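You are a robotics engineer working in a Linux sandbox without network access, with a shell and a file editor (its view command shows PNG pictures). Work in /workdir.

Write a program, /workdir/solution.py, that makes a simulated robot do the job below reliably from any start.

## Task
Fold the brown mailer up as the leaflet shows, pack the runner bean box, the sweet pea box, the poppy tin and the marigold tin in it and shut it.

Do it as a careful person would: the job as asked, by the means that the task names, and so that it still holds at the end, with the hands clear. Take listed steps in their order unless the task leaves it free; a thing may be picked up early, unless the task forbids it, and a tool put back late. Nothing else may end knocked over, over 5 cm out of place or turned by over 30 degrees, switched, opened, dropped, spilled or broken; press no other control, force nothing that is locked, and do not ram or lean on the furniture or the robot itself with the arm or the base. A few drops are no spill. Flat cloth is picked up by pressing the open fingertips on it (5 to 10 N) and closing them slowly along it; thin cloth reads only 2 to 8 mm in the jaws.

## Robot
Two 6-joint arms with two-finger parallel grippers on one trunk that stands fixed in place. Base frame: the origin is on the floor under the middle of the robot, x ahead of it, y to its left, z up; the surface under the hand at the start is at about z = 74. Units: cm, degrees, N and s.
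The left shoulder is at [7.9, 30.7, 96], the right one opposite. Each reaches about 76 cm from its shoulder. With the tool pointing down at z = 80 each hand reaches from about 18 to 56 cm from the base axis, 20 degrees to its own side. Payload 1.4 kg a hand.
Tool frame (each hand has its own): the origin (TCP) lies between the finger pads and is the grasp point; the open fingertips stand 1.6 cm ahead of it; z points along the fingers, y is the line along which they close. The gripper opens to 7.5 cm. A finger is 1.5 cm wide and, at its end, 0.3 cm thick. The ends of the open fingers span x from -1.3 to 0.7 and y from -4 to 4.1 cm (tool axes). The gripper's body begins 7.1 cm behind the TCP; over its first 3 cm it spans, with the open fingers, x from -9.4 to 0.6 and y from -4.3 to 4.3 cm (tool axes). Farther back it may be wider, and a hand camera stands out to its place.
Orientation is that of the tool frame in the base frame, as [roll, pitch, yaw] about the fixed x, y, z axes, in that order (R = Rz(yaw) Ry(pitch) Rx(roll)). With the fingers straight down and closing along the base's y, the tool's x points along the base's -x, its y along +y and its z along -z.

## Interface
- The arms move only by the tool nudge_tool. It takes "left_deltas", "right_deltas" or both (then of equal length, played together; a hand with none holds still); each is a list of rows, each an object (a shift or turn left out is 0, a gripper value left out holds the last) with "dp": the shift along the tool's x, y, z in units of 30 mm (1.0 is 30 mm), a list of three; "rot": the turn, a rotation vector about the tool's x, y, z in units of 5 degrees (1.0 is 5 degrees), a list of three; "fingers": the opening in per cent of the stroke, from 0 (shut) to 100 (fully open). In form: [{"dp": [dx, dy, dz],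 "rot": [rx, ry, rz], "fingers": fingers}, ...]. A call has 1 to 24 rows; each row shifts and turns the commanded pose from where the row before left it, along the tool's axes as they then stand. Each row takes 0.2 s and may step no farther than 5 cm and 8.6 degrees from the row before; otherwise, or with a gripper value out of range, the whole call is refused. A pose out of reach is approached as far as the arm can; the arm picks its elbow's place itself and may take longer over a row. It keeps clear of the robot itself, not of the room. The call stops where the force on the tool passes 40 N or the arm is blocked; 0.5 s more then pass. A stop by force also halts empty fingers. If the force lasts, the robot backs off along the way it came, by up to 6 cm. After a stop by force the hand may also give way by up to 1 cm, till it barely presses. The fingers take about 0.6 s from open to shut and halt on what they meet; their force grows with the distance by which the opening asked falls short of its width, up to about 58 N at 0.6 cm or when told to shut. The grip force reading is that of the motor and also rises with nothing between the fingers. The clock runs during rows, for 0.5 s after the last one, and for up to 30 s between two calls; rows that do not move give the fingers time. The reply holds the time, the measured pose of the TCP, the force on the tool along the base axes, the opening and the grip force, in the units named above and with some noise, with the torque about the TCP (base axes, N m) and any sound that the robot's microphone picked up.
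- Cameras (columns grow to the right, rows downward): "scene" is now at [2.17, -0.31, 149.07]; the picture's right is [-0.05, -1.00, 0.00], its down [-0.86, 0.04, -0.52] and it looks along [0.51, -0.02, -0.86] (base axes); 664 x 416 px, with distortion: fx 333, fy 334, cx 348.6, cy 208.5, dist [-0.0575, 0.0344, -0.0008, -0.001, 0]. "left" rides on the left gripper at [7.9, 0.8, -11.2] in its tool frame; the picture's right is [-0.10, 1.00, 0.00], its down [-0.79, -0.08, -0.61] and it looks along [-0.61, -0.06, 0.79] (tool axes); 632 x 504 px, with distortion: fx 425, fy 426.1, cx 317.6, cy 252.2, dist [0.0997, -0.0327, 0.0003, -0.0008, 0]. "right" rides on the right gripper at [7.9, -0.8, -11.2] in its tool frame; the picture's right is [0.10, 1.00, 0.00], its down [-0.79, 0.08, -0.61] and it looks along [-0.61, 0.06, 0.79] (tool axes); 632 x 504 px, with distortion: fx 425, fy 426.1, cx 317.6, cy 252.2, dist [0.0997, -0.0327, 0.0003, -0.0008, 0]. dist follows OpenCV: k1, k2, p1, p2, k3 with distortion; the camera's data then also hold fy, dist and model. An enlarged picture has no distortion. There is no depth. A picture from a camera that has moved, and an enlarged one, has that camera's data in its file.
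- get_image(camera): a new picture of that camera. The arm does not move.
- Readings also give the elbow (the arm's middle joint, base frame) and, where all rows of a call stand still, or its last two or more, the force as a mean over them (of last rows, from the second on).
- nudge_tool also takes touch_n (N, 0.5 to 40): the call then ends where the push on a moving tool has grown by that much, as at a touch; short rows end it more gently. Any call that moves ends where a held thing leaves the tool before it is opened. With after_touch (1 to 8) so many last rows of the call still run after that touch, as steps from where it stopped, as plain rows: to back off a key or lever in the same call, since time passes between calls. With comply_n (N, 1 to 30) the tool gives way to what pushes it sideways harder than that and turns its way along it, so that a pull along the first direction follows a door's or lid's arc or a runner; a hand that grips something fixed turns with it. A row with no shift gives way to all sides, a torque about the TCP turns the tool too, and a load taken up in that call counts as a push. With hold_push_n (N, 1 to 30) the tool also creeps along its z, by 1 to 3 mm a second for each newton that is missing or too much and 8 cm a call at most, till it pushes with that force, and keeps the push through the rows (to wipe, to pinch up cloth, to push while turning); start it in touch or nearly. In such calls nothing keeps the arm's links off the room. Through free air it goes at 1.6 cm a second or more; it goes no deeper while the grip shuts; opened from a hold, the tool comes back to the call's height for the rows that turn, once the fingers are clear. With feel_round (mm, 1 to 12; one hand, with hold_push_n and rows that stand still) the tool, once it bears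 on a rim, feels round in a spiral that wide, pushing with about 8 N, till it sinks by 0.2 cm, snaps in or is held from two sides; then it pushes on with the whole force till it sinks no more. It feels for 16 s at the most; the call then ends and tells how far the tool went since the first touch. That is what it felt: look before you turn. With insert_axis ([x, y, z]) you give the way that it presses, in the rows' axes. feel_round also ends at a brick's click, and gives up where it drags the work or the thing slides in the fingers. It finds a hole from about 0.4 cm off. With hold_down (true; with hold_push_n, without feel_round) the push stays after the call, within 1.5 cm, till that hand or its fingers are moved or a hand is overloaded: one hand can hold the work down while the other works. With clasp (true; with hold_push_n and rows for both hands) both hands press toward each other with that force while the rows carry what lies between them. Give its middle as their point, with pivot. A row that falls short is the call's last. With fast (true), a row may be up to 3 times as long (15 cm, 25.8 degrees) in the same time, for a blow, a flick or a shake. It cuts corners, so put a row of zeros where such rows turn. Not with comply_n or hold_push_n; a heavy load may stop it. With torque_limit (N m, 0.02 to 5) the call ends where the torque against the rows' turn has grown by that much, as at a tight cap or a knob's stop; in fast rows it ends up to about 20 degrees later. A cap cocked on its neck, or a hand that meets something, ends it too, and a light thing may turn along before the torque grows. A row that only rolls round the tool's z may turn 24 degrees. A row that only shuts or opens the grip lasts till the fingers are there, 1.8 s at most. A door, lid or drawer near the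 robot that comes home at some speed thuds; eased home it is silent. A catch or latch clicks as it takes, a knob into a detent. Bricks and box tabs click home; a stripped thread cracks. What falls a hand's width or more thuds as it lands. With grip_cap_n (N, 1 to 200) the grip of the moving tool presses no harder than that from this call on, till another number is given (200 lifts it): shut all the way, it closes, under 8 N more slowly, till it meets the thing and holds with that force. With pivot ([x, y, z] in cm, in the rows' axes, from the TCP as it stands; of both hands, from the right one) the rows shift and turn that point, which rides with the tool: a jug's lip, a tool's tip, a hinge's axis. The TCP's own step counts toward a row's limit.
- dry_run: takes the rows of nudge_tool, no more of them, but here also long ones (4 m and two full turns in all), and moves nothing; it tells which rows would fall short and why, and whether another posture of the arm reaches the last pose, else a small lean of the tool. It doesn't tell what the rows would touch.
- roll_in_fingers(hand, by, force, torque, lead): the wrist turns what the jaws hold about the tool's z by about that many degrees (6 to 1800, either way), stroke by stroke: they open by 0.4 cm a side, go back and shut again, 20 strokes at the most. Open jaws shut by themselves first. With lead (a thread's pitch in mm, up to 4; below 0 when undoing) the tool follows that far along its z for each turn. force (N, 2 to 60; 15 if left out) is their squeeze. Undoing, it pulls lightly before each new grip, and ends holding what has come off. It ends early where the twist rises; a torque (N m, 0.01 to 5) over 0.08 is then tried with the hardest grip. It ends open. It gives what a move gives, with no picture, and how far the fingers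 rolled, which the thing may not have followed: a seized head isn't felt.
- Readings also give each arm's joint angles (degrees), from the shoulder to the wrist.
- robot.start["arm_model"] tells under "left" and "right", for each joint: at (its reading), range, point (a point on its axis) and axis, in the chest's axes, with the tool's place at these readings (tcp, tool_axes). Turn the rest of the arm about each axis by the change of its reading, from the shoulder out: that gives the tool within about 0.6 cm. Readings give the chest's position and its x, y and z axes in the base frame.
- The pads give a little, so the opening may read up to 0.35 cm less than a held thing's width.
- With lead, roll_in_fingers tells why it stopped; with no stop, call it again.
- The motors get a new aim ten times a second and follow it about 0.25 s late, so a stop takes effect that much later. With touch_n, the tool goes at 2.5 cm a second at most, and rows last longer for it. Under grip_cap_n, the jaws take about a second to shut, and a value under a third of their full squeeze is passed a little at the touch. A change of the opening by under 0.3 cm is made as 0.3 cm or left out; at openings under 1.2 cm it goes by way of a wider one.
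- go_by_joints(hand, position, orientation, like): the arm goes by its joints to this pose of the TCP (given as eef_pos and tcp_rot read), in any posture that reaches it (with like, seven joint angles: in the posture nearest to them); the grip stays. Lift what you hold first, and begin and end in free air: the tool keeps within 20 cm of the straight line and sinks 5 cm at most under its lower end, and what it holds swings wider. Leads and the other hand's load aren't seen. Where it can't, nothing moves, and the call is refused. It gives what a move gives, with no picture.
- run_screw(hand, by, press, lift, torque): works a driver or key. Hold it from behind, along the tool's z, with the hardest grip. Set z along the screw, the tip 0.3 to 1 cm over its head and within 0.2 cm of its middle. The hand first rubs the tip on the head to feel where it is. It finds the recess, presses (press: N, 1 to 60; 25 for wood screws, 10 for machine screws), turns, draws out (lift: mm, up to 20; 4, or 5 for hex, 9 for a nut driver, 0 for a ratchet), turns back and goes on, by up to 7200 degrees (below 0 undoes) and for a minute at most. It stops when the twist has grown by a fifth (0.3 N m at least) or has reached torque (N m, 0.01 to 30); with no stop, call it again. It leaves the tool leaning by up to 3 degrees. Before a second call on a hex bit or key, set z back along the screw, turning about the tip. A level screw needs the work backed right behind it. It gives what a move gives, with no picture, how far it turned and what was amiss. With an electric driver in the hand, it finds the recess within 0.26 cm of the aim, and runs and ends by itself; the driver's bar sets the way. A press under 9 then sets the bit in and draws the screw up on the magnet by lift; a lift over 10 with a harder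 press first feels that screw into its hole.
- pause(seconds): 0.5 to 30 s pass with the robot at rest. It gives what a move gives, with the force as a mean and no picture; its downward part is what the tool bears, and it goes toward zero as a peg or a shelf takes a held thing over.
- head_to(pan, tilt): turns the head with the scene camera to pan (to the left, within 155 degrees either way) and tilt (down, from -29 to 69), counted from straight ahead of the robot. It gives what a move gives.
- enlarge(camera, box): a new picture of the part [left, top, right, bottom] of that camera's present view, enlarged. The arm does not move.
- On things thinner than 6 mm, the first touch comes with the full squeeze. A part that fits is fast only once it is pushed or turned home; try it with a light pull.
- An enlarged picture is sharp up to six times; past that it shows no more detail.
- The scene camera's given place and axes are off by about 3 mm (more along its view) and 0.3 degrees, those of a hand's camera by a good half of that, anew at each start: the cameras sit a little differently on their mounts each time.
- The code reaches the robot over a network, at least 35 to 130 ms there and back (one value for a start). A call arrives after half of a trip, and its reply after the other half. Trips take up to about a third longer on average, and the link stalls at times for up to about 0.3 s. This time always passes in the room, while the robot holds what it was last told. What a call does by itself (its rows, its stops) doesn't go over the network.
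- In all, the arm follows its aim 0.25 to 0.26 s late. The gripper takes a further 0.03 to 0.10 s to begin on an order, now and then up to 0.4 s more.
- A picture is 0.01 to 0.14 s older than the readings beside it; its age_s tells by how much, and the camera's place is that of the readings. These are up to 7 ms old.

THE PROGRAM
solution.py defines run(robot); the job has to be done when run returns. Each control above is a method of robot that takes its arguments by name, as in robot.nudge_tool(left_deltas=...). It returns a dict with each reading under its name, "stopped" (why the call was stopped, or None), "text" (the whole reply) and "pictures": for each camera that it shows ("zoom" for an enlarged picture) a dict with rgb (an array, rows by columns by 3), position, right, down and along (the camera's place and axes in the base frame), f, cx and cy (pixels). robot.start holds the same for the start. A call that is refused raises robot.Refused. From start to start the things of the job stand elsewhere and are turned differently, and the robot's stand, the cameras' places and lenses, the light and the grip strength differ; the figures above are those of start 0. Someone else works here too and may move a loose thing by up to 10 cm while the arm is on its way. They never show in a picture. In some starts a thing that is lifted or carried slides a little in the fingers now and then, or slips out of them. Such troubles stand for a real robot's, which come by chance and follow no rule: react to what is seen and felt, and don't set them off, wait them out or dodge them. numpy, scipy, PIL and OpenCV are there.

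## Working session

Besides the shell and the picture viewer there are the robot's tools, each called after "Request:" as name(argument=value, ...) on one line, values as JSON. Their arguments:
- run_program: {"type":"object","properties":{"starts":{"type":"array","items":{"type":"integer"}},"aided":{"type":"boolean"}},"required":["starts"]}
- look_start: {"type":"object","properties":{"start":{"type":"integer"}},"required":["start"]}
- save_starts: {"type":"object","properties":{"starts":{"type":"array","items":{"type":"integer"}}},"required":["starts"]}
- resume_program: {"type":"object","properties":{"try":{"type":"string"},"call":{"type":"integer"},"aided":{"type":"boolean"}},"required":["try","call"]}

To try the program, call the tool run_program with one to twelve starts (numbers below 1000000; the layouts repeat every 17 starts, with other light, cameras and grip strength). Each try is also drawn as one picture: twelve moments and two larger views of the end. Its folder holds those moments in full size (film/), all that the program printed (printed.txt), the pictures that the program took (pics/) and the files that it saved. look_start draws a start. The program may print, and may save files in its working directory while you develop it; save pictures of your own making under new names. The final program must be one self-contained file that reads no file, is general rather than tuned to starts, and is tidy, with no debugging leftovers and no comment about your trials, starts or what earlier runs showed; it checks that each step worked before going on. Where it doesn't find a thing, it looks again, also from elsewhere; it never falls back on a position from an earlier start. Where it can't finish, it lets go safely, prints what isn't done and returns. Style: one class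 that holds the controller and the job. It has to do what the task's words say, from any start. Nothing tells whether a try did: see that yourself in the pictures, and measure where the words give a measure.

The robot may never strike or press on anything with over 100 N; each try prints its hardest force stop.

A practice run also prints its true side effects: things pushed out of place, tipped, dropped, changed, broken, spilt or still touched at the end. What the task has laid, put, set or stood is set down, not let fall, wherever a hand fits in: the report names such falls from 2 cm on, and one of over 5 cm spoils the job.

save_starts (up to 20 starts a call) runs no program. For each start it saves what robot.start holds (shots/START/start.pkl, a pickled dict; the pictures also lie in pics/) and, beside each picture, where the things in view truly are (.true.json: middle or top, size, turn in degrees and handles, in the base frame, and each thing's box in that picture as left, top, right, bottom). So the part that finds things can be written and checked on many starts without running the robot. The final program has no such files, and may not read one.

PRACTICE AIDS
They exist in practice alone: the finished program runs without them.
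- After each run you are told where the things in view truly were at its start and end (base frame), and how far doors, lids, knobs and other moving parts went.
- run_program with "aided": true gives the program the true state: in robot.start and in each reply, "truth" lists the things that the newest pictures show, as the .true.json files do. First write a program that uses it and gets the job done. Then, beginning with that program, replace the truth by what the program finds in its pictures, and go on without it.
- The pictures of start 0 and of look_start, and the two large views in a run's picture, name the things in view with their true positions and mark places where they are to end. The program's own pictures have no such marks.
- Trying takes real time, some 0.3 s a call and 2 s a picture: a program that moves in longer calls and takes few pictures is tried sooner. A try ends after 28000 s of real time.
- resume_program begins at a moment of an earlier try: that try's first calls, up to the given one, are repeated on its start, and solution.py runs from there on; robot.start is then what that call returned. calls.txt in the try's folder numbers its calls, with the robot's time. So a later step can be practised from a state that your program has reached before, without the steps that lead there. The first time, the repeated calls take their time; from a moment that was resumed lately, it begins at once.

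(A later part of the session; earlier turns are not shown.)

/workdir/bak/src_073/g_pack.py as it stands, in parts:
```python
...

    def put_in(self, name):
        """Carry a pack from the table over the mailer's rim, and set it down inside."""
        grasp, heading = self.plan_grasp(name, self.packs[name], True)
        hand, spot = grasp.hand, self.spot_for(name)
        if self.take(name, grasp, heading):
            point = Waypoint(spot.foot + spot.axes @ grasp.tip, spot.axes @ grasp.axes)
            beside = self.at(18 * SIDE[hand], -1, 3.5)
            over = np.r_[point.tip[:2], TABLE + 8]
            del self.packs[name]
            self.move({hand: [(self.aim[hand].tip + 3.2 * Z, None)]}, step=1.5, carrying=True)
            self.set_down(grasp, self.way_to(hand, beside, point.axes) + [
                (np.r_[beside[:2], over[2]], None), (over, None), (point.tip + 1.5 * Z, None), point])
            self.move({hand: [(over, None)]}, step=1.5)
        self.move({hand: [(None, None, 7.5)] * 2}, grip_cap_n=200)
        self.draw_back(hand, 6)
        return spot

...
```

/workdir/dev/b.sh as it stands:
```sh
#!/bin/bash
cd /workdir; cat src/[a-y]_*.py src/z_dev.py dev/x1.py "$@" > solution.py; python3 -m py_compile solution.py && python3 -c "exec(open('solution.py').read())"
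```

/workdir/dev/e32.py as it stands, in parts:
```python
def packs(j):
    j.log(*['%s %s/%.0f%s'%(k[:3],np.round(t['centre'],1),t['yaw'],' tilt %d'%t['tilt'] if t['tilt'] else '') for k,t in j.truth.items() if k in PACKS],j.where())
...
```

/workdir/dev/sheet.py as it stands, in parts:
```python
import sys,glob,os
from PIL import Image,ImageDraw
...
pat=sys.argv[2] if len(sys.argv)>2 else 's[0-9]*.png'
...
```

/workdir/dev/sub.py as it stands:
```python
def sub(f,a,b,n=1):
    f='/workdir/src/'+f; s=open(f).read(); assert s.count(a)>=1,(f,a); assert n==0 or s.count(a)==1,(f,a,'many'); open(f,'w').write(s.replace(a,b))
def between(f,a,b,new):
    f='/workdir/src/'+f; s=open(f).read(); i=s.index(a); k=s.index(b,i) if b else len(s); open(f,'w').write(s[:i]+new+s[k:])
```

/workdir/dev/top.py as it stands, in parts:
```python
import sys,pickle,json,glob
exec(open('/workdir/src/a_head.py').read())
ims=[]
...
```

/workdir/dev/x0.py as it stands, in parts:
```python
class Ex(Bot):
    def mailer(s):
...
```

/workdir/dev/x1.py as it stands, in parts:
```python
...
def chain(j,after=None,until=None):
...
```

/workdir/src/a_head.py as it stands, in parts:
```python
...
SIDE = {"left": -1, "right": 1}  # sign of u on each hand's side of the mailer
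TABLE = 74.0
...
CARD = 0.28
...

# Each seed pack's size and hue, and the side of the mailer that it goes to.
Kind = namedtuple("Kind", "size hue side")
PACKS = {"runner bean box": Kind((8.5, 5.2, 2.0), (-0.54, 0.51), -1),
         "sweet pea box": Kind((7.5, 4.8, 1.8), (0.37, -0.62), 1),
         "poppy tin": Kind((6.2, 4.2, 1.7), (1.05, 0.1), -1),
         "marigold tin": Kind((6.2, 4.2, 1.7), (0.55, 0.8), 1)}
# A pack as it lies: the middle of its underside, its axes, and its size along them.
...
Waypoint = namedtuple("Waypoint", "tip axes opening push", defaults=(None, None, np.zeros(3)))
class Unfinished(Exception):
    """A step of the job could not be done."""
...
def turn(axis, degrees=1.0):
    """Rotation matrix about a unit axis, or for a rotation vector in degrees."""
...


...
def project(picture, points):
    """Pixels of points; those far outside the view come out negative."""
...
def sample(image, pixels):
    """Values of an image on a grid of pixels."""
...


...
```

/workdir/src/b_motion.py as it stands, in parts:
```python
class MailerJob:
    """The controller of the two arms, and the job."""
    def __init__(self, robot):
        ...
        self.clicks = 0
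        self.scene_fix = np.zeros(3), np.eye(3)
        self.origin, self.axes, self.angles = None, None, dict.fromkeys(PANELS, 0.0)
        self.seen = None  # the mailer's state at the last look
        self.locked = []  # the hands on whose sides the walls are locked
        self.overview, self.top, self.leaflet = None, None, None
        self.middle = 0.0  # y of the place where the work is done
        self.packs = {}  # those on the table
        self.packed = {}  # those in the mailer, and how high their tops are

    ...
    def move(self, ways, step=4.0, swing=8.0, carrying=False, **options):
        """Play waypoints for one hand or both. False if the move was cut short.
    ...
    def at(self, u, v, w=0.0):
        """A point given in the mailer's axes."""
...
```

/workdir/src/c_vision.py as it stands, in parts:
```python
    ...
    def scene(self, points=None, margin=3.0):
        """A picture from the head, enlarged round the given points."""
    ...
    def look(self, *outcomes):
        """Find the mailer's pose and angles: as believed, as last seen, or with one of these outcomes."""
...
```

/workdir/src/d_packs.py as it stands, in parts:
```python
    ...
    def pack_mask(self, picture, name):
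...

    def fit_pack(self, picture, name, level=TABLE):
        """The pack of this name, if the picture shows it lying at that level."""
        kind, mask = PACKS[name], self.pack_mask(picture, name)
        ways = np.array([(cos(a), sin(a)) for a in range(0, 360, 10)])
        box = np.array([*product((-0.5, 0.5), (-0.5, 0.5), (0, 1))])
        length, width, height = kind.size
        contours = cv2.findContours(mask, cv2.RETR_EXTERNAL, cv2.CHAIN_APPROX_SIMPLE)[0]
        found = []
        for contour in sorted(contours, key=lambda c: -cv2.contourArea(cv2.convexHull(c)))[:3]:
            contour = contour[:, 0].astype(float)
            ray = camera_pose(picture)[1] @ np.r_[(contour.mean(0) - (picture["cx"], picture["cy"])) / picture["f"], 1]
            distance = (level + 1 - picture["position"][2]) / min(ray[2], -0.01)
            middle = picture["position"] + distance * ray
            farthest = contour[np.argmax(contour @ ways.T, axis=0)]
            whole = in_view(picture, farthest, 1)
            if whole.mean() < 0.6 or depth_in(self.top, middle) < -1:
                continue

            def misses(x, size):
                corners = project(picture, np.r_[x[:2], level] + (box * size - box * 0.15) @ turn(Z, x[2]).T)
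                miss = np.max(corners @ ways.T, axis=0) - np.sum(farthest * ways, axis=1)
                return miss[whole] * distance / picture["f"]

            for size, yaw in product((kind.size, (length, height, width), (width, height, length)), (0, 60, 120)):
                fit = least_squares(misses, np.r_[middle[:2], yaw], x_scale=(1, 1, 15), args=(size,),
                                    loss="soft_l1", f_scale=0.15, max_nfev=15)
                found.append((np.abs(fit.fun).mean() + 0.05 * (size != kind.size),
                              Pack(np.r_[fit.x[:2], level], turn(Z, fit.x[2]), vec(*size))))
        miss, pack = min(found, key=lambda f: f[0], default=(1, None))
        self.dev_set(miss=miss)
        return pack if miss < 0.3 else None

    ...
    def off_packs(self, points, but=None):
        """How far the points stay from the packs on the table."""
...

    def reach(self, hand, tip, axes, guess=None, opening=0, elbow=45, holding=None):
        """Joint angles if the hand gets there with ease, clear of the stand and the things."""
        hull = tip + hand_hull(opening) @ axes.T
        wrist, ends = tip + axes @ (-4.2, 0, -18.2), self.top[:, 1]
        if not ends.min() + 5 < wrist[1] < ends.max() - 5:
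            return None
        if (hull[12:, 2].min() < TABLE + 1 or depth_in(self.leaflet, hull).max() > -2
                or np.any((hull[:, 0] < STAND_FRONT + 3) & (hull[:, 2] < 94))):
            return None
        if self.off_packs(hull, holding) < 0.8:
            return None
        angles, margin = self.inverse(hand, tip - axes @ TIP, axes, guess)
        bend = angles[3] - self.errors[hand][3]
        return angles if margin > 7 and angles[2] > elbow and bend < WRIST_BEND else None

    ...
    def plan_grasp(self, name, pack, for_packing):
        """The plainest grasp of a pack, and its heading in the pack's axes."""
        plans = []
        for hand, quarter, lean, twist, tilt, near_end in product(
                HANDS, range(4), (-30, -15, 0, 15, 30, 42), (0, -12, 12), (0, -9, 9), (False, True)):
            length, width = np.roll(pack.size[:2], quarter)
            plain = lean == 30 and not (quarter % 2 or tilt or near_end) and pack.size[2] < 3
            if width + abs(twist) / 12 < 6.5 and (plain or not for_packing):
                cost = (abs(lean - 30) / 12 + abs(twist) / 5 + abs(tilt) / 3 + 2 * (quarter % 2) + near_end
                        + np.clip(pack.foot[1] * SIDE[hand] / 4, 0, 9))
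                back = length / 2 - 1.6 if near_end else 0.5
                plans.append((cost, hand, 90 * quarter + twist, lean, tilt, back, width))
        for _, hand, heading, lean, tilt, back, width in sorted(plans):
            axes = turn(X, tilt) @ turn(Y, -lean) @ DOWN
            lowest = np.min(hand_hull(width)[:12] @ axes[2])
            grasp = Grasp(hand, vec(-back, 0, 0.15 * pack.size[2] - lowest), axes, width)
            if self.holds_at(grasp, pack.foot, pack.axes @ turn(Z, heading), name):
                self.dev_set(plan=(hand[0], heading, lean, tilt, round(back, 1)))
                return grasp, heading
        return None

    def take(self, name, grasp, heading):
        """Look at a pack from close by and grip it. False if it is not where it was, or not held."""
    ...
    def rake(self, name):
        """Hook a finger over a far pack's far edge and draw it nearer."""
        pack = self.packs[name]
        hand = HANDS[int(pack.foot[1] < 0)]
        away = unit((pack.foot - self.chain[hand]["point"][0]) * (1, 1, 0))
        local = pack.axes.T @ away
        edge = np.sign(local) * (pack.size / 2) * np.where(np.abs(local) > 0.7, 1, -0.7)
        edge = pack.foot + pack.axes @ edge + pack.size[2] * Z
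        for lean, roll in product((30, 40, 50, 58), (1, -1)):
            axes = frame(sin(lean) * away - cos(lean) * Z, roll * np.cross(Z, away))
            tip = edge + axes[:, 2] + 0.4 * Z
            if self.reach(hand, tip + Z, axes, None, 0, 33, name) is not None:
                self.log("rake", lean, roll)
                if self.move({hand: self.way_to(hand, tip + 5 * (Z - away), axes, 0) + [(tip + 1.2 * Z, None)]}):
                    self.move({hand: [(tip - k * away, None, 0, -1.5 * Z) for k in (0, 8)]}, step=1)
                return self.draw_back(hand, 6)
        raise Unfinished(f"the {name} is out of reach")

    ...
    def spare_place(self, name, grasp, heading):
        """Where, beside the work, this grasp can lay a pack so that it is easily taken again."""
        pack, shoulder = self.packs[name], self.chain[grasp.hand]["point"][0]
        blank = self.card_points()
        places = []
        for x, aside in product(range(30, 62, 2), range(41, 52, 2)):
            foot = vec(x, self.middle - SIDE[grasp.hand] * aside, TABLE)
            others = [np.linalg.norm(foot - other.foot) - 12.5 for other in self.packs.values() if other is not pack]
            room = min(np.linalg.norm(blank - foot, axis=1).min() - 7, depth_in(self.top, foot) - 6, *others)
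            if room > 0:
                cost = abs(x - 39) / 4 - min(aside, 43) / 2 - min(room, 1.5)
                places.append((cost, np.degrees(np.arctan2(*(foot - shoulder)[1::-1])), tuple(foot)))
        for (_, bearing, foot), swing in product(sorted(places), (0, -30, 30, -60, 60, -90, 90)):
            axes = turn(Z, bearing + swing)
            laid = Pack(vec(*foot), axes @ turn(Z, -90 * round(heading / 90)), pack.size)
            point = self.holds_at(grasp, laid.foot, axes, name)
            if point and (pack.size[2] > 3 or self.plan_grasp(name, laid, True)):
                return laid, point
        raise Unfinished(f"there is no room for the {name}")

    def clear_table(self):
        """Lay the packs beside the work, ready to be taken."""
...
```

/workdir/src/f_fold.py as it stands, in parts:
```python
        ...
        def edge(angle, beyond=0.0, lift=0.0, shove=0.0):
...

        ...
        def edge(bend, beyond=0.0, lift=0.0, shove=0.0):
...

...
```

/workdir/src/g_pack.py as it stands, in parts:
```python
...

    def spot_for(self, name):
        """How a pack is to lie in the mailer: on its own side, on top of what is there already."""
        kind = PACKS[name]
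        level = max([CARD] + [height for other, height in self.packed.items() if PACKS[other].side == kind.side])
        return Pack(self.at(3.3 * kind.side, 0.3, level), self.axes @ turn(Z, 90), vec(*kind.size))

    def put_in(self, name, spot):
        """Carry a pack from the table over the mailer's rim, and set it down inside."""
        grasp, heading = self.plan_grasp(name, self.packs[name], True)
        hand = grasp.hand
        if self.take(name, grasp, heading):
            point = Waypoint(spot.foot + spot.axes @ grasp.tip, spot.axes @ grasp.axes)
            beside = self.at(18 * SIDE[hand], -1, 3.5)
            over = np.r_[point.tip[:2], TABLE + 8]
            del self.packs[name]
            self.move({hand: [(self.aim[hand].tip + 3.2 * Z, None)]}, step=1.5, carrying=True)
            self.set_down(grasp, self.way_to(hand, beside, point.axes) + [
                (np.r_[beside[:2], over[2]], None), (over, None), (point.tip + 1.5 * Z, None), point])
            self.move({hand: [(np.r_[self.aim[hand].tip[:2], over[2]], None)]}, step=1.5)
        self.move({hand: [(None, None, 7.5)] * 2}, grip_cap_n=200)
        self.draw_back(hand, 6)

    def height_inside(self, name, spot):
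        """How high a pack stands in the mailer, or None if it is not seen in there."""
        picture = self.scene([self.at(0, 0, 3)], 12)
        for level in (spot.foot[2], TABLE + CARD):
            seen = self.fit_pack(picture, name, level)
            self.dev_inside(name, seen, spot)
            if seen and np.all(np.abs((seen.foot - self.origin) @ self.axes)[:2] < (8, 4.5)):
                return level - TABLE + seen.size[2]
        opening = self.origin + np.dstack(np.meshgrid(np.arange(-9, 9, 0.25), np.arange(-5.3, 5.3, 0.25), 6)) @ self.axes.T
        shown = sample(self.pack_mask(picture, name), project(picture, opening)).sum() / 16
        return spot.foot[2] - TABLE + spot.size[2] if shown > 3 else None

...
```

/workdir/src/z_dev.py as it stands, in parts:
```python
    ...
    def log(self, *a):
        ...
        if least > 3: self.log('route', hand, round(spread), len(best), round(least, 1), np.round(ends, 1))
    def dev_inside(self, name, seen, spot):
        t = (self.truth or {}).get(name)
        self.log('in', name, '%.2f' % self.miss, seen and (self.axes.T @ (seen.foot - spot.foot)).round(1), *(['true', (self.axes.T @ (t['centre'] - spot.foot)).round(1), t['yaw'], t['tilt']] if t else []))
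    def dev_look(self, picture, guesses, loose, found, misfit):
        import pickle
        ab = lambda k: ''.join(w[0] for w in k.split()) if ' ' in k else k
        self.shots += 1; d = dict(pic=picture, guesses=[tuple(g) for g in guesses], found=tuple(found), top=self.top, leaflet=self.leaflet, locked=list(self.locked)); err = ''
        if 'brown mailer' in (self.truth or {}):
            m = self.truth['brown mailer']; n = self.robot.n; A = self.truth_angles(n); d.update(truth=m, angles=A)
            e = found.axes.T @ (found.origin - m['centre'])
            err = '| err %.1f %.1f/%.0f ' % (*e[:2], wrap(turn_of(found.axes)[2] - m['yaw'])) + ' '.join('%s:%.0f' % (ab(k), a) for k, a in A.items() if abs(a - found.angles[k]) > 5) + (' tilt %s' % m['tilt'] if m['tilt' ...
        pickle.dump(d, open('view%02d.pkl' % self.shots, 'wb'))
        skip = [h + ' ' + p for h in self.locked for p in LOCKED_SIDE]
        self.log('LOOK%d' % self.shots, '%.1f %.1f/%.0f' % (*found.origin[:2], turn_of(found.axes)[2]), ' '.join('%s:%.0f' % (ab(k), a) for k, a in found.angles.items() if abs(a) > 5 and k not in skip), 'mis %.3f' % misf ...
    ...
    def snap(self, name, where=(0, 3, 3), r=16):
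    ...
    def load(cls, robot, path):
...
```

```bash
cd /workdir; cat runs/090_start55/log.txt | cut -c1-170; python3 dev/sheet.py last 's*after.png' 4 400
```

```text
[606/256] take runner bean box ('l', 0, 30, 0, 0.5) [-0.  -0.1] 0
[611/258] gap 5.13 7.5 [0.  0.1 0.1]
[618/262] DROP runner bean box 13.5 [-13.6   0.4   1. ] -180.0 0 0
[626/269] take sweet pea box ('l', 168, 30, 0, 0.5) [-0.1  0.1] 0
[632/271] gap 4.9 6.4 [-0.1  0.2 -0. ]
[642/276] DROP sweet pea box 11.2 [-22.3   0.5   0.9] 1.0 0 0
[652/283] take poppy tin ('r', 180, 30, 0, 0.5) [0.1 0.2] 0
[658/285] gap 4.18 10.6 [-0.  -0.   0.1]
[666/289] DROP poppy tin 9.0 [4.8 0.3 1.1] -175.0 180 0
[676/296] take marigold tin ('r', 180, 30, 0, 0.5) [0.1 0.2] 0
[682/298] gap 4.18 6.0 [ 0.1 -0.1  0.2]
[691/303] DROP marigold tin 6.5 [ 7.1 -1.   2.8] 0.0 18 0
/workdir/runs/090_start55 4 (1600, 250)
```

View /workdir/pics/sheet.png

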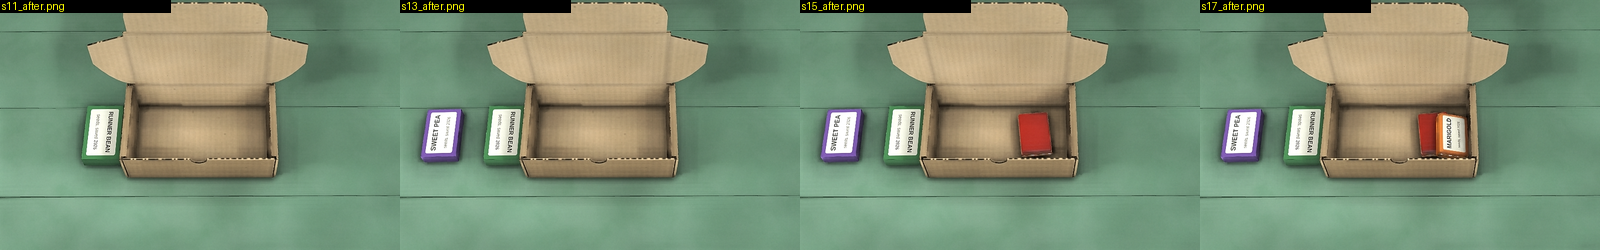

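```bash
cd /workdir; python3 - <<'E'
exec(open('/workdir/dev/sub.py').read())
f='a_head.py'
sub(f,'''# Each seed pack's size and hue, and the side of the mailer that it goes to.
Kind = namedtuple("Kind", "size hue side")
PACKS = {"runner bean box": Kind((8.5, 5.2, 2.0), (-0.54, 0.51), -1),
         "sweet pea box": Kind((7.5, 4.8, 1.8), (0.37, -0.62), 1),
         "poppy tin": Kind((6.2, 4.2, 1.7), (1.05, 0.1), -1),
         "marigold tin": Kind((6.2, 4.2, 1.7), (0.55, 0.8), 1)}''','''Kind = namedtuple("Kind", "size hue")
PACKS = {"runner bean box": Kind((8.5, 5.2, 2.0), (-0.54, 0.51)),
         "sweet pea box": Kind((7.5, 4.8, 1.8), (0.37, -0.62)),
         "poppy tin": Kind((6.2, 4.2, 1.7), (1.05, 0.1)),
         "marigold tin": Kind((6.2, 4.2, 1.7), (0.55, 0.8))}''')
f='b_motion.py'
sub(f,'''# those in the mailer, and how high their tops are''','''# those in the mailer: u of the middle, w of the top''')
f='d_packs.py'
sub(f,'''    def fit_pack(self, picture, name, level=TABLE):
        """The pack of this name, if the picture shows it lying at that level."""''','''    def fit_pack(self, picture, name):
        """The pack of this name, if the picture shows it on the table."""''')
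sub(f,'(level + 1 - picture','(TABLE + 1 - picture')
sub(f,'np.r_[x[:2], level]','np.r_[x[:2], TABLE]')
sub(f,'np.r_[fit.x[:2], level]','np.r_[fit.x[:2], TABLE]')
sub(f,'''        if self.off_packs(hull, holding) < 0.8:
            return None
''','''        u, v, w = ((hull - self.origin) @ self.axes).T
        at_walls = (np.abs(u) < 11) & (np.abs(v) < 6.7) & (w < 7)
        at_lid = (np.abs(u) < 14.6) & (np.abs(v - 7.5) < 2.5) & (w > 5)
        if self.off_packs(hull, holding) < 0.8 or self.locked and np.any(at_walls | at_lid):
            return None
''')
sub(f,'''        """The plainest grasp of a pack, and its heading in the pack's axes."""
        plans = []
''','''        """The plainest grasp of a pack that lies flat, and its heading in the pack's axes."""
        if pack.size[2] > 3:
            return None
        plans = []
''')
sub(f,''' or near_end) and pack.size[2] < 3''',''' or near_end)''')
sub(f,'''        """Hook a finger over a far pack's far edge and draw it nearer."""''','''        """Hook a finger over a pack's far edge and draw it nearer, or topple it if it stands on edge."""''')
sub(f,'''        local = pack.axes.T @ away
''','''        if pack.size[2] > 3:
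            away = pack.axes[:, 1] * np.sign(pack.axes[:, 1] @ away)
        local = np.round(pack.axes.T @ away, 3)
''')
sub(f,'''if point and (pack.size[2] > 3 or self.plan_grasp(name, laid, True)):''','''if point and self.plan_grasp(name, laid, True):''')
f='g_pack.py'
between(f,'    def spot_for(','    def put_in(','''    def stack_height(self, u):
        """How high a pack comes to lie at this place in the mailer."""
        return max([CARD] + [top for middle, top in self.packed.values() if abs(middle - u) < 4.4])

''')
sub(f,'''    def put_in(self, name, spot):
        """Carry a pack from the table over the mailer's rim, and set it down inside."""
        grasp, heading = self.plan_grasp(name, self.packs[name], True)
        hand = grasp.hand
        if self.take(name, grasp, heading):
            point = Waypoint(spot.foot + spot.axes @ grasp.tip, spot.axes @ grasp.axes)
''','''    def put_in(self, name):
        """Carry a pack from the table over the mailer's rim, and set it down on the lower of two stacks."""
        grasp, heading = self.plan_grasp(name, self.packs[name], True)
        hand = grasp.hand
        if self.take(name, grasp, heading):
            u, axes = min((3.3 * SIDE[hand], -3.3 * SIDE[hand]), key=self.stack_height), self.axes @ turn(Z, 90)
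            point = Waypoint(self.at(u, 0.3, self.stack_height(u)) + axes @ grasp.tip, axes @ grasp.axes)
''')
s=open('/workdir/src/g_pack.py').read()
s=s[:s.index('    def height_inside')]+'''    def place_inside(self, name):
        """Where along the mailer a pack shows through the opening; None if it is not in there."""
        picture = self.scene([self.at(0, 0, 3)], 12)
        opening = np.dstack(np.meshgrid(np.arange(-9, 9, 0.25), np.arange(-5.3, 5.3, 0.25), 6))
        shown = sample(self.pack_mask(picture, name), project(picture, self.origin + opening @ self.axes.T)) > 0.5
        self.dev_inside(name, shown, opening)
        return opening[shown, 0].mean() if shown.sum() / 16 > 4 else None

    def pack(self):
        for name, kind in PACKS.items():
            for _ in range(6):
                self.clear_table()
                self.put_in(name)
                self.look()
                if (u := self.place_inside(name)) is not None:
                    self.packed[name] = u, self.stack_height(u) + kind.size[2]
                    self.packs.pop(name, None)
                    break
            else:
                raise Unfinished(f"the {name} would not go in")
'''
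open('/workdir/src/g_pack.py','w').write(s)
between('z_dev.py','    def dev_inside(','    def dev_look(','''    def dev_inside(self, name, shown, opening):
        t = (self.truth or {}).get(name)
        self.log('in', name, 'area %.1f u %.1f' % (shown.sum() / 16, opening[shown, 0].sum() / max(shown.sum(), 1)), *(['true', (self.axes.T @ (t['centre'] - self.origin)).round(1), t['yaw'], t['tilt']] if t else []))
''')
E
cat src/g_pack.py | head -32
cat > dev/e36.py <<'E'
DROPS = {'runner bean box': [13.3], 'sweet pea box': [10.2], 'poppy tin': [11.5], 'marigold tin': [6.5]}
class J(MailerJob):
    def set_down(self, grasp, way):
        name = getattr(self, 'cur', None)
        if name and DROPS[name] and way[-3][0][2] > TABLE + 7.5:
            u = DROPS[name].pop(0); h = grasp.hand
            self.move({h: way[:-3] + [(self.at(u * SIDE[h], 0, 8), None)]}, step=3, swing=7, carrying=True)
            self.move({h: [(None, None, 7.5)] * 4}, grip_cap_n=200)
            p = self.snap('drop', r=20); t = self.truth[name]
            self.log('DROP', name, u, (self.axes.T @ (t['centre'] - self.origin)).round(1), t['yaw'], t['tilt'], t['when'] - self.robot.n)
            return
        MailerJob.set_down(self, grasp, way)
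    def put_in(self, name):
        self.cur = name; MailerJob.put_in(self, name); self.cur = None
@guarded
def run(robot):
    chain(J.load(robot, '089_start55/side2'), after='side2')
E
dev/b.sh dev/e36.py
```

```text
    # ----- Packing -----

    def stack_height(self, u):
        """How high a pack comes to lie at this place in the mailer."""
        return max([CARD] + [top for middle, top in self.packed.values() if abs(middle - u) < 4.4])

    def put_in(self, name):
        """Carry a pack from the table over the mailer's rim, and set it down on the lower of two stacks."""
        grasp, heading = self.plan_grasp(name, self.packs[name], True)
        hand = grasp.hand
        if self.take(name, grasp, heading):
            u, axes = min((3.3 * SIDE[hand], -3.3 * SIDE[hand]), key=self.stack_height), self.axes @ turn(Z, 90)
            point = Waypoint(self.at(u, 0.3, self.stack_height(u)) + axes @ grasp.tip, axes @ grasp.axes)
            beside = self.at(18 * SIDE[hand], -1, 3.5)
            over = np.r_[point.tip[:2], TABLE + 8]
            del self.packs[name]
            self.move({hand: [(self.aim[hand].tip + 3.2 * Z, None)]}, step=1.5, carrying=True)
            self.set_down(grasp, self.way_to(hand, beside, point.axes) + [
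                (np.r_[beside[:2], over[2]], None), (over, None), (point.tip + 1.5 * Z, None), point])
            self.move({hand: [(np.r_[self.aim[hand].tip[:2], over[2]], None)]}, step=1.5)
        self.move({hand: [(None, None, 7.5)] * 2}, grip_cap_n=200)
        self.draw_back(hand, 6)

    def place_inside(self, name):
        """Where along the mailer a pack shows through the opening; None if it is not in there."""
        picture = self.scene([self.at(0, 0, 3)], 12)
        opening = np.dstack(np.meshgrid(np.arange(-9, 9, 0.25), np.arange(-5.3, 5.3, 0.25), 6))
        shown = sample(self.pack_mask(picture, name), project(picture, self.origin + opening @ self.axes.T)) > 0.5
        self.dev_inside(name, shown, opening)
        return opening[shown, 0].mean() if shown.sum() / 16 > 4 else None
```

Request:
resume_program(try="089_start55", call=250, aided=true)

```text
start 55: the program ran to its end; ended at 1325 s after 347 calls; force stops 0; side effects: none; picture: runs/091_start55/film.png
truly, at the start (base frame, cm): brown mailer middle [41.8, 10.0, 74.1], turned -134.0 degrees; runner bean box middle [48.0, 46.3, 75.0], turned -160.0 degrees; brown mailer inside top [42.1, 9.7, 74.3], turned -134.0 degrees; sweet pea box middle [28.2, 48.2, 74.9], turned -8.0 degrees; poppy tin middle [57.1, -27.7, 74.8], turned -115.0 degrees; marigold tin middle [37.2, -20.2, 74.8], turned -13.0 degrees; brown mailer right inner wall middle [28.4, -4.0, 74.1], turned to 0.0 degrees (shut 90.0, open 0.0); brown mailer right wall top middle [30.6, -1.7, 74.1], turned to 0.0 degrees (shut 90.0, open 0.0); brown mailer right outer wall middle [32.8, 0.6, 74.1], turned to -0.0 degrees (shut 90.0, open 0.0); brown mailer right front ear middle [27.3, 7.0,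 74.1], turned to -0.0 degrees (shut 90.0, open 0.0); brown mailer right back ear middle [39.4, -4.7, 74.1], turned to 0.0 degrees (shut 90.0, open 0.0); brown mailer front wall middle [35.7, 15.9, 74.1], turned to 0.0 degrees (shut 90.0, open 0.0); brown mailer left front ear middle [44.2, 24.6, 74.1], turned to -0.0 degrees (shut 90.0, open 0.0); brown mailer right lid wing middle [46.4, -9.8, 74.1], turned to 0.0 degrees (shut 90.0, open 0.0); brown mailer back wall middle [48.0, 4.0, 74.1], turned to -0.0 degrees (shut 90.0, open 0.0); brown mailer left outer wall middle [50.8, 19.3, 74.1], turned to -0.0 degrees (shut 90.0, open 0.0)
truly, at the end (base frame, cm): brown mailer middle [42.6, 20.9, 74.1], turned -74.0 degrees; runner bean box middle [41.9, 24.3, 75.3], turned -162.0 degrees; brown mailer inside top [43.0, 21.0, 74.3], turned -74.0 degrees; sweet pea box middle [43.6, 15.9, 75.2], turned 16.0 degrees; poppy tin middle [43.1, 15.4, 76.9], turned -164.0 degrees; marigold tin middle [44.3, 12.7, 76.4], turned 16.0 degrees; brown mailer left lid wing middle [41.5, 29.5, 84.1], turned to 98.6 degrees (shut 90.0, open 0.0); brown mailer left wall top middle [39.9, 30.2, 80.0], turned to 82.7 degrees (shut 90.0, open 0.0); brown mailer left outer wall middle [39.8, 30.5, 77.1], turned to 89.6 degrees (shut 90.0, open 0.0); brown mailer left inner wall middle [40.0, 29.9, 77.2], turned to 96.5 degrees (shut 90.0, open 0.0); brown mailer tuck flap middle [41.1, 20.4, 89.6], turned to 69.1 degrees (shut 90.0, open 0.0); brown mailer lid middle [45.8, 21.8, 84.9], turned to 26.0 degrees (shut 90.0, open 0.0); brown mailer front wall middle [37.2, 19.3, 77.0], turned to 89.5 degrees (shut 90.0, open 0.0); brown mailer back wall middle [48.1, 22.4, 77.1], turned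 to 89.4 degrees (shut 90.0, open 0.0); brown mailer right lid wing middle [46.4, 12.9, 84.1], turned to 96.9 degrees (shut 90.0, open 0.0); brown mailer right wall top middle [45.3, 11.5, 80.0], turned to 83.2 degrees (shut 90.0, open 0.0)
truly, parts that move: brown mailer right inner wall turns from 90 (shut) to 0 (open) degrees: 0 at the start, 0 to 96.1 on the way, 96.1 at the end; brown mailer right wall top turns from 90 (shut) to 0 (open) degrees: 0 at the start, 0 to 83.2 on the way, 83.2 at the end; brown mailer right outer wall turns from 90 (shut) to 0 (open) degrees: -0 at the start, -0 to 90.4 on the way, 89.6 at the end; brown mailer right front ear turns from 90 (shut) to 0 (open) degrees: -0 at the start, -0 to 90.4 on the way, 89.6 at the end; brown mailer right back ear turns from 90 (shut) to 0 (open) degrees: 0 at the start, 0 to 0 on the way, 0 at the end; brown mailer front wall turns from 90 (shut) to 0 (open) degrees: 0 at the start, 0 to 89.5 on the way, 89.5 at the end; brown mailer left front ear turns from 90 (shut) to 0 (open) degrees: -0 at the start, -0 to 89.9 on the way, 89.8 at the end; brown mailer right lid wing turns from 90 (shut) to 0 (open) degrees: 0 at the start, 0 to 165.8 on the way, 96.9 at the end
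FAILED Unfinished('the card does not stay as it should')
```

```bash
cd /workdir; grep -v "held thing left" runs/091_start55/log.txt | cut -c1-175 | grep -vE "gripped|twisted|wing (free|pinched)|\] gap|set down True" | head -120
```

```text
[606/256] take runner bean box ('l', 0, 30, 0, 0.5) [-0.  -0.1] 0
[618/262] DROP runner bean box 13.3 [-13.4   0.4   1. ] 180.0 0 0
[624/267] LOOK11 40.6 3.9/-90 front:89 back:90 mis 0.000 | err -0.1 0.1/0 
[624/268] in runner bean box area 0.0 u 0.0 true [-13.4   0.4   1. ] 180.0 0
[624/279] rake 30 1
[642/288] rake 30 1
[657/296] stage runner bean box [30. 20.] [48.  46.5]
[661/298] take runner bean box ('l', 0, 30, 0, 0.5) [ 0.1 -0.1] 1
[684/312] take runner bean box ('l', 0, 30, 0, 0.5) [-0.1 -0.1] 0
[707/323] LOOK12 40.6 3.9/-90 front:89 back:90 mis 0.000 | err -0.1 0.1/0 
[707/324] in runner bean box area 11.6 u -2.7 true [-3.2  0.4  1.3] 179.0 0
[711/329] take sweet pea box ('l', 168, 30, 0, 0.5) [-0.1  0.1] 0
[726/336] DROP sweet pea box 10.2 [-15.4   0.2   0.9] 4.0 180 0
[732/341] LOOK14 40.6 2.4/-92 front:89 back:90 mis 0.000 | err -0.2 0.2/-0 
[732/342] in sweet pea box area 0.0 u 0.0 true [-16.9  -0.5   0.9] 4.0 180
[732/352] stage sweet pea box [41. 19.] [40.  46.5]
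[738/354] take sweet pea box ('l', 0, 30, 0, 0.5) [-0.1 -0.1] 0
[759/368] take sweet pea box ('l', 0, 30, 0, 0.5) [-0.  -0.1] 0
[782/379] LOOK15 40.6 2.4/-92 front:89 back:90 mis 0.000 | err -0.2 0.2/0 
[782/380] in sweet pea box area 33.2 u 3.2 true [3.3 0.3 1.2] -3.0 180
[787/384] take poppy tin ('r', 180, 30, 0, 0.5) [0.1 0.1] 1
[800/390] DROP poppy tin 11.5 [23.6 -1.7  0.8] -171.0 0 0
[807/395] LOOK17 40.5 2.4/-92 front:89 back:90 mis 0.000 | err -0.2 0.1/0 
[807/396] in poppy tin area 0.0 u 0.0 true [23.6 -1.7  0.8] -171.0 0
[812/400] take poppy tin ('r', 0, 30, 0, 0.5) [0.1 0.2] 0
[834/411] LOOK18 40.5 2.4/-92 front:89 back:90 mis 0.000 | err -0.2 0.1/0 
[834/412] in poppy tin area 9.9 u 3.6 true [ 3.7 -0.3  2.9] 178.0 0
[837/415] take marigold tin ('r', 0, 30, 0, 0.5) [0.  0.2] 0
[851/421] DROP marigold tin 6.5 [7.8 0.1 2.4] -2.0 90 0
[861/427] LOOK20 40.5 2.4/-92 front:89 back:90 mis 0.000 | err -0.2 0.1/0 
[861/428] in marigold tin area 13.5 u 7.5 true [7.8 0.1 2.4] -2.0 90
[861/428] CHECKPOINT pack 091_start55 call 428
[928/445] LOOK21 40.6 2.4/-92 front:89 back:90 lw:100 mis 0.000 | err -0.2 0.1/0 
[995/461] LOOK22 40.9 2.4/-91 front:89 back:90 lw:100 rw:100 mis 0.000 | err -0.1 0.1/-0 
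[1043/475] LOOK23 41.0 2.4/-91 front:89 back:90 flap:52 lw:100 rw:101 mis 0.000 | err -0.1 0.0/0 
[1043/475] CHECKPOINT crease 091_start55 call 475
[1049/476] ready {rlw:97 llw:100 tf:52} l(1.2 6.7 20.6) F(4 5 2) r(1.1 6.6 2.9) F(1 -4 0) box 0.1 -0.2 0.1/-0
[1050/477] lid 10 62 {rlw:97 llw:100 l:9 tf:66} l(1.3 3.5 19.2) F(3 3 4) r(1.0 6.5 2.9) F(0 -0 -1) box 0.1 -0.2 0.1/-0
[1052/478] lid 30 72 {rlw:97 llw:100 l:29 tf:76} l(1.2 -0.1 16.5) F(2 3 4) r(1.0 6.5 2.9) F(1 -1 -0) box 0.1 -0.2 0.1/-0
[1053/479] lid 44 80 {rlw:97 llw:100 l:45 tf:80} l(1.1 -2.0 13.7) F(1 -1 4) r(1.0 6.5 2.9) F(0 -0 -1) box 0.1 -0.2 0.1/-0
[1054/480] lid 50 90 {rlw:97 llw:99 l:50 tf:88} l(1.1 -2.7 12.2) F(-0 -4 6) r(0.9 6.4 3.2) F(0 5 -1) box 0.1 -0.1 0.1/-0
[1056/481] lid 54 6.0 lag 0.6 {rlw:97 llw:99 l:51 tf:116} l(1.1 -1.8 11.5) F(-2 -6 5) box 0.1 -0.1 0.1/-0
[1056/482] lid 55 5.7 lag 0.7 {rlw:97 llw:99 l:51 tf:116} l(1.1 -1.8 11.4) F(-1 -6 6) box 0.1 -0.1 0.1/-0
[1057/483] lid 56 5.4 lag 0.6 {rlw:97 llw:99 l:53 tf:116} l(1.1 -1.9 11.2) F(3 -5 6) box 0.1 -0.1 0.1/-0
[1058/484] lid 60 5.2 lag 0.6 {rlw:97 llw:99 l:56 tf:116} l(1.1 -2.1 10.5) F(-0 -4 4) box 0.1 -0.1 0.1/-0
[1059/485] lid 65 5.0 lag 0.7 {rlw:97 llw:99 l:56 tf:116} l(1.3 -2.2 9.7) F(1 -4 3) box 0.1 -0.0 0.1/-0
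[1060/486] lid 69 4.7 lag 0.7 {rlw:97 llw:99 l:57 tf:116} l(1.3 -2.2 9.4) F(-1 -7 7) box 0.1 -0.0 0.1/-0
[1062/487] taken {rlw:96 llw:99 l:56 tf:87} l(1.5 -3.5 9.1) F(-2 1 9) r(1.0 6.6 3.3) F(-1 0 -1) box 0.1 -0.1 0.1/-0
[1066/489] pressed {rlw:96 llw:99 l:56 tf:106} l(1.5 -2.4 7.4) F(-3 -0 20) box 0.1 -0.1 0.1/-0
[1083/497] LOOK24 43.7 18.0/-82 front:89 back:90 lid:26 flap:63 lw:100 rw:100 mis 0.000 | err -0.0 0.3/-1 
[1095/500] clasped {rlw:97 llw:99} l(-10.3 -0.2 3.1) F(-6 0 -0) r(10.1 -0.4 3.4) F(7 -2 1) box 0.0 -0.2 0.1/0
[1100/501] left {rlw:97 llw:99} l(-14.1 0.1 3.1) F(1 -3 1) r(14.4 -0.3 2.6) F(-2 -2 -1) box 0.0 1.3 0.1/-0
[1106/504] LOOK25 45.1 3.7/-90 front:89 back:90 lid:28 flap:65 lw:98 rw:102 mis 0.000 | err -0.1 0.1/0 
[1115/506] clasped {rlw:97 llw:99} l(-8.2 6.9 3.1) F(-1 5 -1) r(8.1 6.6 2.8) F(0 4 -2) box 0.1 -0.2 0.1/1
[1118/507] left {rlw:97 llw:99} l(-15.9 9.5 3.0) F(-2 8 -3) r(16.0 9.5 3.1) F(-1 -1 0) box 0.3 -0.3 0.1/4
[1123/510] LOOK26 40.0 3.5/-86 front:89 back:90 lid:28 flap:66 lw:98 rw:99 mis 0.000 | err -0.1 0.0/0 
[1129/511] ready {rlw:97 llw:99 l:27 tf:67} l(1.3 -0.2 18.1) F(0 0 1) r(1.0 6.5 3.1) F(0 -4 1) box 0.1 -0.2 0.1/-0
[1130/512] lid 30 72 {rlw:97 llw:99 l:32 tf:73} l(1.1 -0.9 16.1) F(0 -1 2) r(1.0 6.5 3.1) F(-1 1 -0) box 0.1 -0.2 0.1/-0
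[1131/513] lid 44 80 {rlw:97 llw:99 l:43 tf:85} l(1.2 -2.2 13.6) F(1 -0 2) r(1.0 6.5 3.1) F(-0 1 -0) box 0.1 -0.2 0.1/-0
[1132/514] lid 50 90 {rlw:97 llw:99 l:46 tf:102} l(1.0 -2.3 12.0) F(-0 -1 4) r(1.0 6.4 3.2) F(-0 5 -1) box 0.1 -0.2 0.1/-0
[1134/515] lid 54 6.0 lag 0.8 {rlw:97 llw:99 l:48 tf:116} l(1.1 -1.6 11.3) F(-1 -7 4) box 0.2 -0.1 0.2/-0
[1134/516] lid 55 5.5 lag 0.9 {rlw:97 llw:99 l:48 tf:116} l(1.1 -1.6 11.3) F(-0 -5 4) box 0.2 -0.1 0.2/-0
[1135/517] lid 56 5.0 lag 0.8 {rlw:97 llw:99 l:50 tf:116} l(1.1 -1.7 11.0) F(-2 -7 4) box 0.2 -0.1 0.2/-0
[1136/518] lid 60 4.6 lag 0.7 {rlw:97 llw:99 l:55 tf:116} l(1.1 -2.0 10.2) F(-4 -7 4) box 0.2 -0.1 0.1/-0
[1137/519] lid 65 4.3 lag 0.7 {rlw:97 llw:99 l:57 tf:116} l(1.2 -2.2 9.5) F(0 -3 5) box 0.2 -0.1 0.1/-0
[1138/520] lid 69 4.0 lag 0.7 {rlw:97 llw:99 l:57 tf:116} l(1.3 -2.2 9.4) F(-3 -6 7) box 0.2 -0.1 0.1/-0
[1139/521] taken {rlw:97 llw:99 l:56 tf:88} l(1.5 -3.4 9.0) F(-1 3 8) r(1.0 6.6 3.2) F(0 -2 0) box 0.2 -0.1 0.1/-0
[1142/522] pressed {rlw:97 llw:99 l:56 tf:106} l(1.5 -2.4 7.4) F(-2 -0 22) box 0.2 -0.1 0.1/-0
[1158/530] LOOK27 42.9 21.5/-76 front:89 back:90 lid:26 flap:66 lw:98 rw:98 mis 0.000 | err -0.1 0.2/-2 
[1171/533] clasped {rlw:97 llw:99} l(-10.3 -0.0 3.2) F(-7 2 -1) r(10.0 -0.3 3.6) F(5 5 -2) box -0.0 -0.1 0.1/-0
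[1177/535] left {rlw:97 llw:99} l(-14.4 -0.1 3.1) F(0 -1 -0) r(14.2 0.1 2.8) F(-1 2 -2) box -0.2 3.2 0.1/0
[1183/538] LOOK28 46.1 3.8/-90 front:89 back:90 lid:27 flap:64 lw:98 rw:99 mis 0.000 | err -0.1 -0.0/0 
[1192/540] clasped {rlw:97 llw:99} l(-8.2 7.0 3.1) F(1 2 0) r(8.3 6.6 2.7) F(-0 9 -3) box 0.0 -0.3 0.1/-0
[1196/541] left {rlw:97 llw:99} l(-15.8 9.4 3.0) F(1 -1 -0) r(15.9 9.6 3.2) F(3 6 -2) box 0.8 -1.0 0.1/7
[1201/544] LOOK29 39.4 3.1/-83 front:89 back:90 lid:28 flap:66 lw:93 rw:96 mis 0.000 | err -0.1 0.1/0 lw:99
[1208/545] ready {rlw:97 llw:99 l:27 tf:69} l(1.3 -0.1 18.1) F(-0 1 1) r(1.0 6.6 3.0) F(0 3 -1) box 0.1 -0.1 0.1/-0
[1208/546] lid 30 72 {rlw:97 llw:99 l:30 tf:78} l(1.0 -0.6 16.0) F(1 1 0) r(1.0 6.6 3.0) F(-0 2 -1) box 0.1 -0.1 0.1/-0
[1210/547] lid 44 80 {rlw:97 llw:99 l:44 tf:86} l(1.0 -2.1 13.3) F(1 0 2) r(1.0 6.6 3.0) F(0 3 -1) box 0.1 -0.1 0.1/-0
[1211/548] lid 50 90 {rlw:97 llw:99 l:46 tf:102} l(0.9 -2.2 12.0) F(1 -2 3) r(0.9 6.5 3.2) F(-1 3 -0) box 0.1 -0.1 0.1/-0
[1212/549] lid 54 6.0 lag 0.9 {rlw:97 llw:99 l:48 tf:116} l(0.9 -1.5 11.3) F(-0 -5 3) box 0.1 -0.0 0.2/-0
[1213/550] lid 55 5.4 lag 0.9 {rlw:97 llw:99 l:48 tf:116} l(0.9 -1.6 11.3) F(1 -3 4) box 0.1 -0.0 0.1/-0
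[1214/551] lid 56 4.9 lag 0.8 {rlw:97 llw:99 l:50 tf:116} l(0.9 -1.7 11.0) F(-4 -6 3) box 0.1 -0.0 0.1/-0
[1214/552] lid 60 4.4 lag 0.8 {rlw:97 llw:99 l:54 tf:116} l(0.9 -1.9 10.3) F(-1 -4 4) box 0.1 -0.0 0.1/-0
[1215/553] lid 65 4.0 lag 0.7 {rlw:97 llw:99 l:57 tf:116} l(1.0 -2.1 9.5) F(1 -3 5) box 0.1 -0.0 0.1/-0
[1216/554] lid 69 3.7 lag 0.8 {rlw:97 llw:99 l:57 tf:116} l(1.1 -2.2 9.4) F(-2 -6 9) box 0.1 -0.0 0.1/-0
[1218/555] taken {rlw:97 llw:99 l:56 tf:85} l(1.2 -3.5 9.1) F(-1 2 8) r(1.1 6.8 3.2) F(-0 -6 0) box 0.1 -0.0 0.1/-0
[1220/556] pressed {rlw:98 llw:99 l:56 tf:106} l(1.4 -2.2 7.5) F(-2 0 21) box 0.1 -0.0 0.1/-0
[1237/564] LOOK30 43.1 20.0/-75 front:89 back:90 lid:24 flap:88 lw:93 rw:96 mis 0.098 | err 1.1 0.2/-1 lw:99 flap:69
[1237/565] LOOK31 42.7 21.1/-73 front:89 back:90 lid:26 flap:66 lw:96 rw:97 mis 0.000 | err -0.1 0.1/1 
[1257/568] clasped {rlw:97 llw:99} l(-10.3 -0.1 3.1) F(-6 2 -1) r(10.1 -0.2 3.6) F(5 3 -0) box 0.1 -0.1 0.1/0
[1263/570] left {rlw:97 llw:99} l(-14.2 -0.1 3.2) F(0 -1 1) r(14.3 0.0 2.8) F(-1 0 -2) box -0.1 3.5 0.1/0
[1269/573] LOOK32 46.3 3.8/-90 front:89 back:90 lid:27 flap:66 lw:97 rw:99 mis 0.000 | err -0.2 0.1/0 
[1278/575] clasped {rlw:97 llw:99 l:27} l(-8.1 6.7 3.0) F(-1 8 -2) r(8.1 6.5 2.5) F(-1 -4 1) box 0.2 -0.4 0.1/1
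[1283/576] left {rlw:97 llw:99 l:27} l(-15.8 9.4 2.8) F(1 -6 1) r(15.8 9.6 3.2) F(-3 -7 2) box 0.5 -0.4 0.1/3
[1287/579] LOOK33 40.1 3.3/-86 front:89 back:90 lid:28 flap:67 lw:94 rw:99 mis 0.000 | err -0.0 0.2/1 
[1293/580] ready {rlw:97 llw:99 l:27 tf:69} l(1.2 -0.1 17.9) F(2 0 0) r(1.1 6.5 3.2) F(-0 3 -2) box 0.0 -0.3 0.1/-1
[1294/581] lid 30 72 {rlw:97 llw:99 l:32 tf:76} l(0.9 -0.8 15.9) F(0 0 3) r(1.1 6.5 3.1) F(-0 1 -0) box 0.0 -0.3 0.1/-1
[1295/582] lid 44 80 {rlw:97 llw:99 l:45 tf:86} l(1.0 -2.2 13.2) F(1 0 4) r(1.1 6.5 3.1) F(1 1 -1) box 0.0 -0.3 0.1/-1
[1296/583] lid 50 90 {rlw:97 llw:99 l:48 tf:104} l(0.8 -2.3 11.9) F(4 0 2) r(1.0 6.4 3.2) F(-1 2 0) box 0.0 -0.3 0.1/-1
[1298/584] lid 54 6.0 lag 0.8 {rlw:97 llw:99 l:48 tf:116} l(1.0 -1.6 11.4) F(-0 -6 4) box 0.1 -0.1 0.2/-1
[1299/585] lid 55 5.5 lag 0.8 {rlw:97 llw:99 l:48 tf:116} l(1.0 -1.6 11.3) F(1 -3 4) box 0.1 -0.1 0.2/-1
[1300/586] lid 56 5.1 lag 0.8 {rlw:97 llw:99 l:50 tf:116} l(1.0 -1.7 10.9) F(-0 -4 5) box 0.1 -0.1 0.1/-1
[1300/587] lid 60 4.7 lag 0.7 {rlw:97 llw:99 l:54 tf:116} l(1.0 -2.0 10.3) F(-1 -6 5) box 0.1 -0.1 0.1/-1
[1301/588] lid 65 4.3 lag 0.7 {rlw:97 llw:99 l:57 tf:116} l(1.0 -2.2 9.5) F(-0 -5 6) box 0.1 -0.1 0.1/-1
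[1302/589] lid 69 4.0 lag 0.7 {rlw:97 llw:99 l:57 tf:116} l(1.1 -2.2 9.4) F(-3 -5 8) box 0.1 -0.1 0.1/-1
[1304/590] taken {rlw:97 llw:99 l:56 tf:86} l(1.3 -3.6 9.1) F(1 4 6) r(1.0 6.6 3.4) F(0 -2 1) box 0.2 -0.2 0.1/-1
[1306/591] pressed {rlw:98 llw:99 l:56 tf:108} l(1.5 -2.3 7.5) F(-3 -1 21) box 0.2 -0.2 0.1/-1
[1321/596] LOOK34 42.8 20.9/-76 front:89 back:90 lid:23 flap:88 lw:94 rw:97 mis 0.000 | err 0.0 0.2/-2 flap:69
Traceback (most recent call last):
  File "solution.py", line 2010, in run
    try: f(robot)
         ~^^^^^^^
  File "solution.py", line 2035, in run
    chain(J.load(robot, '089_start55/side2'), after='side2')
    ~~~~~^^^^^^^^^^^^^^^^^^^^^^^^^^^^^^^^^^^^^^^^^^^^^^^^^^^
  File "solution.py", line 2018, in chain
    S[n](); j.save(n)
    ~~~~^^
  File "solution.py", line 1904, in do_lid
    self.repeat(self.tuck, lambda: self.angles["lid"] > 86,
```

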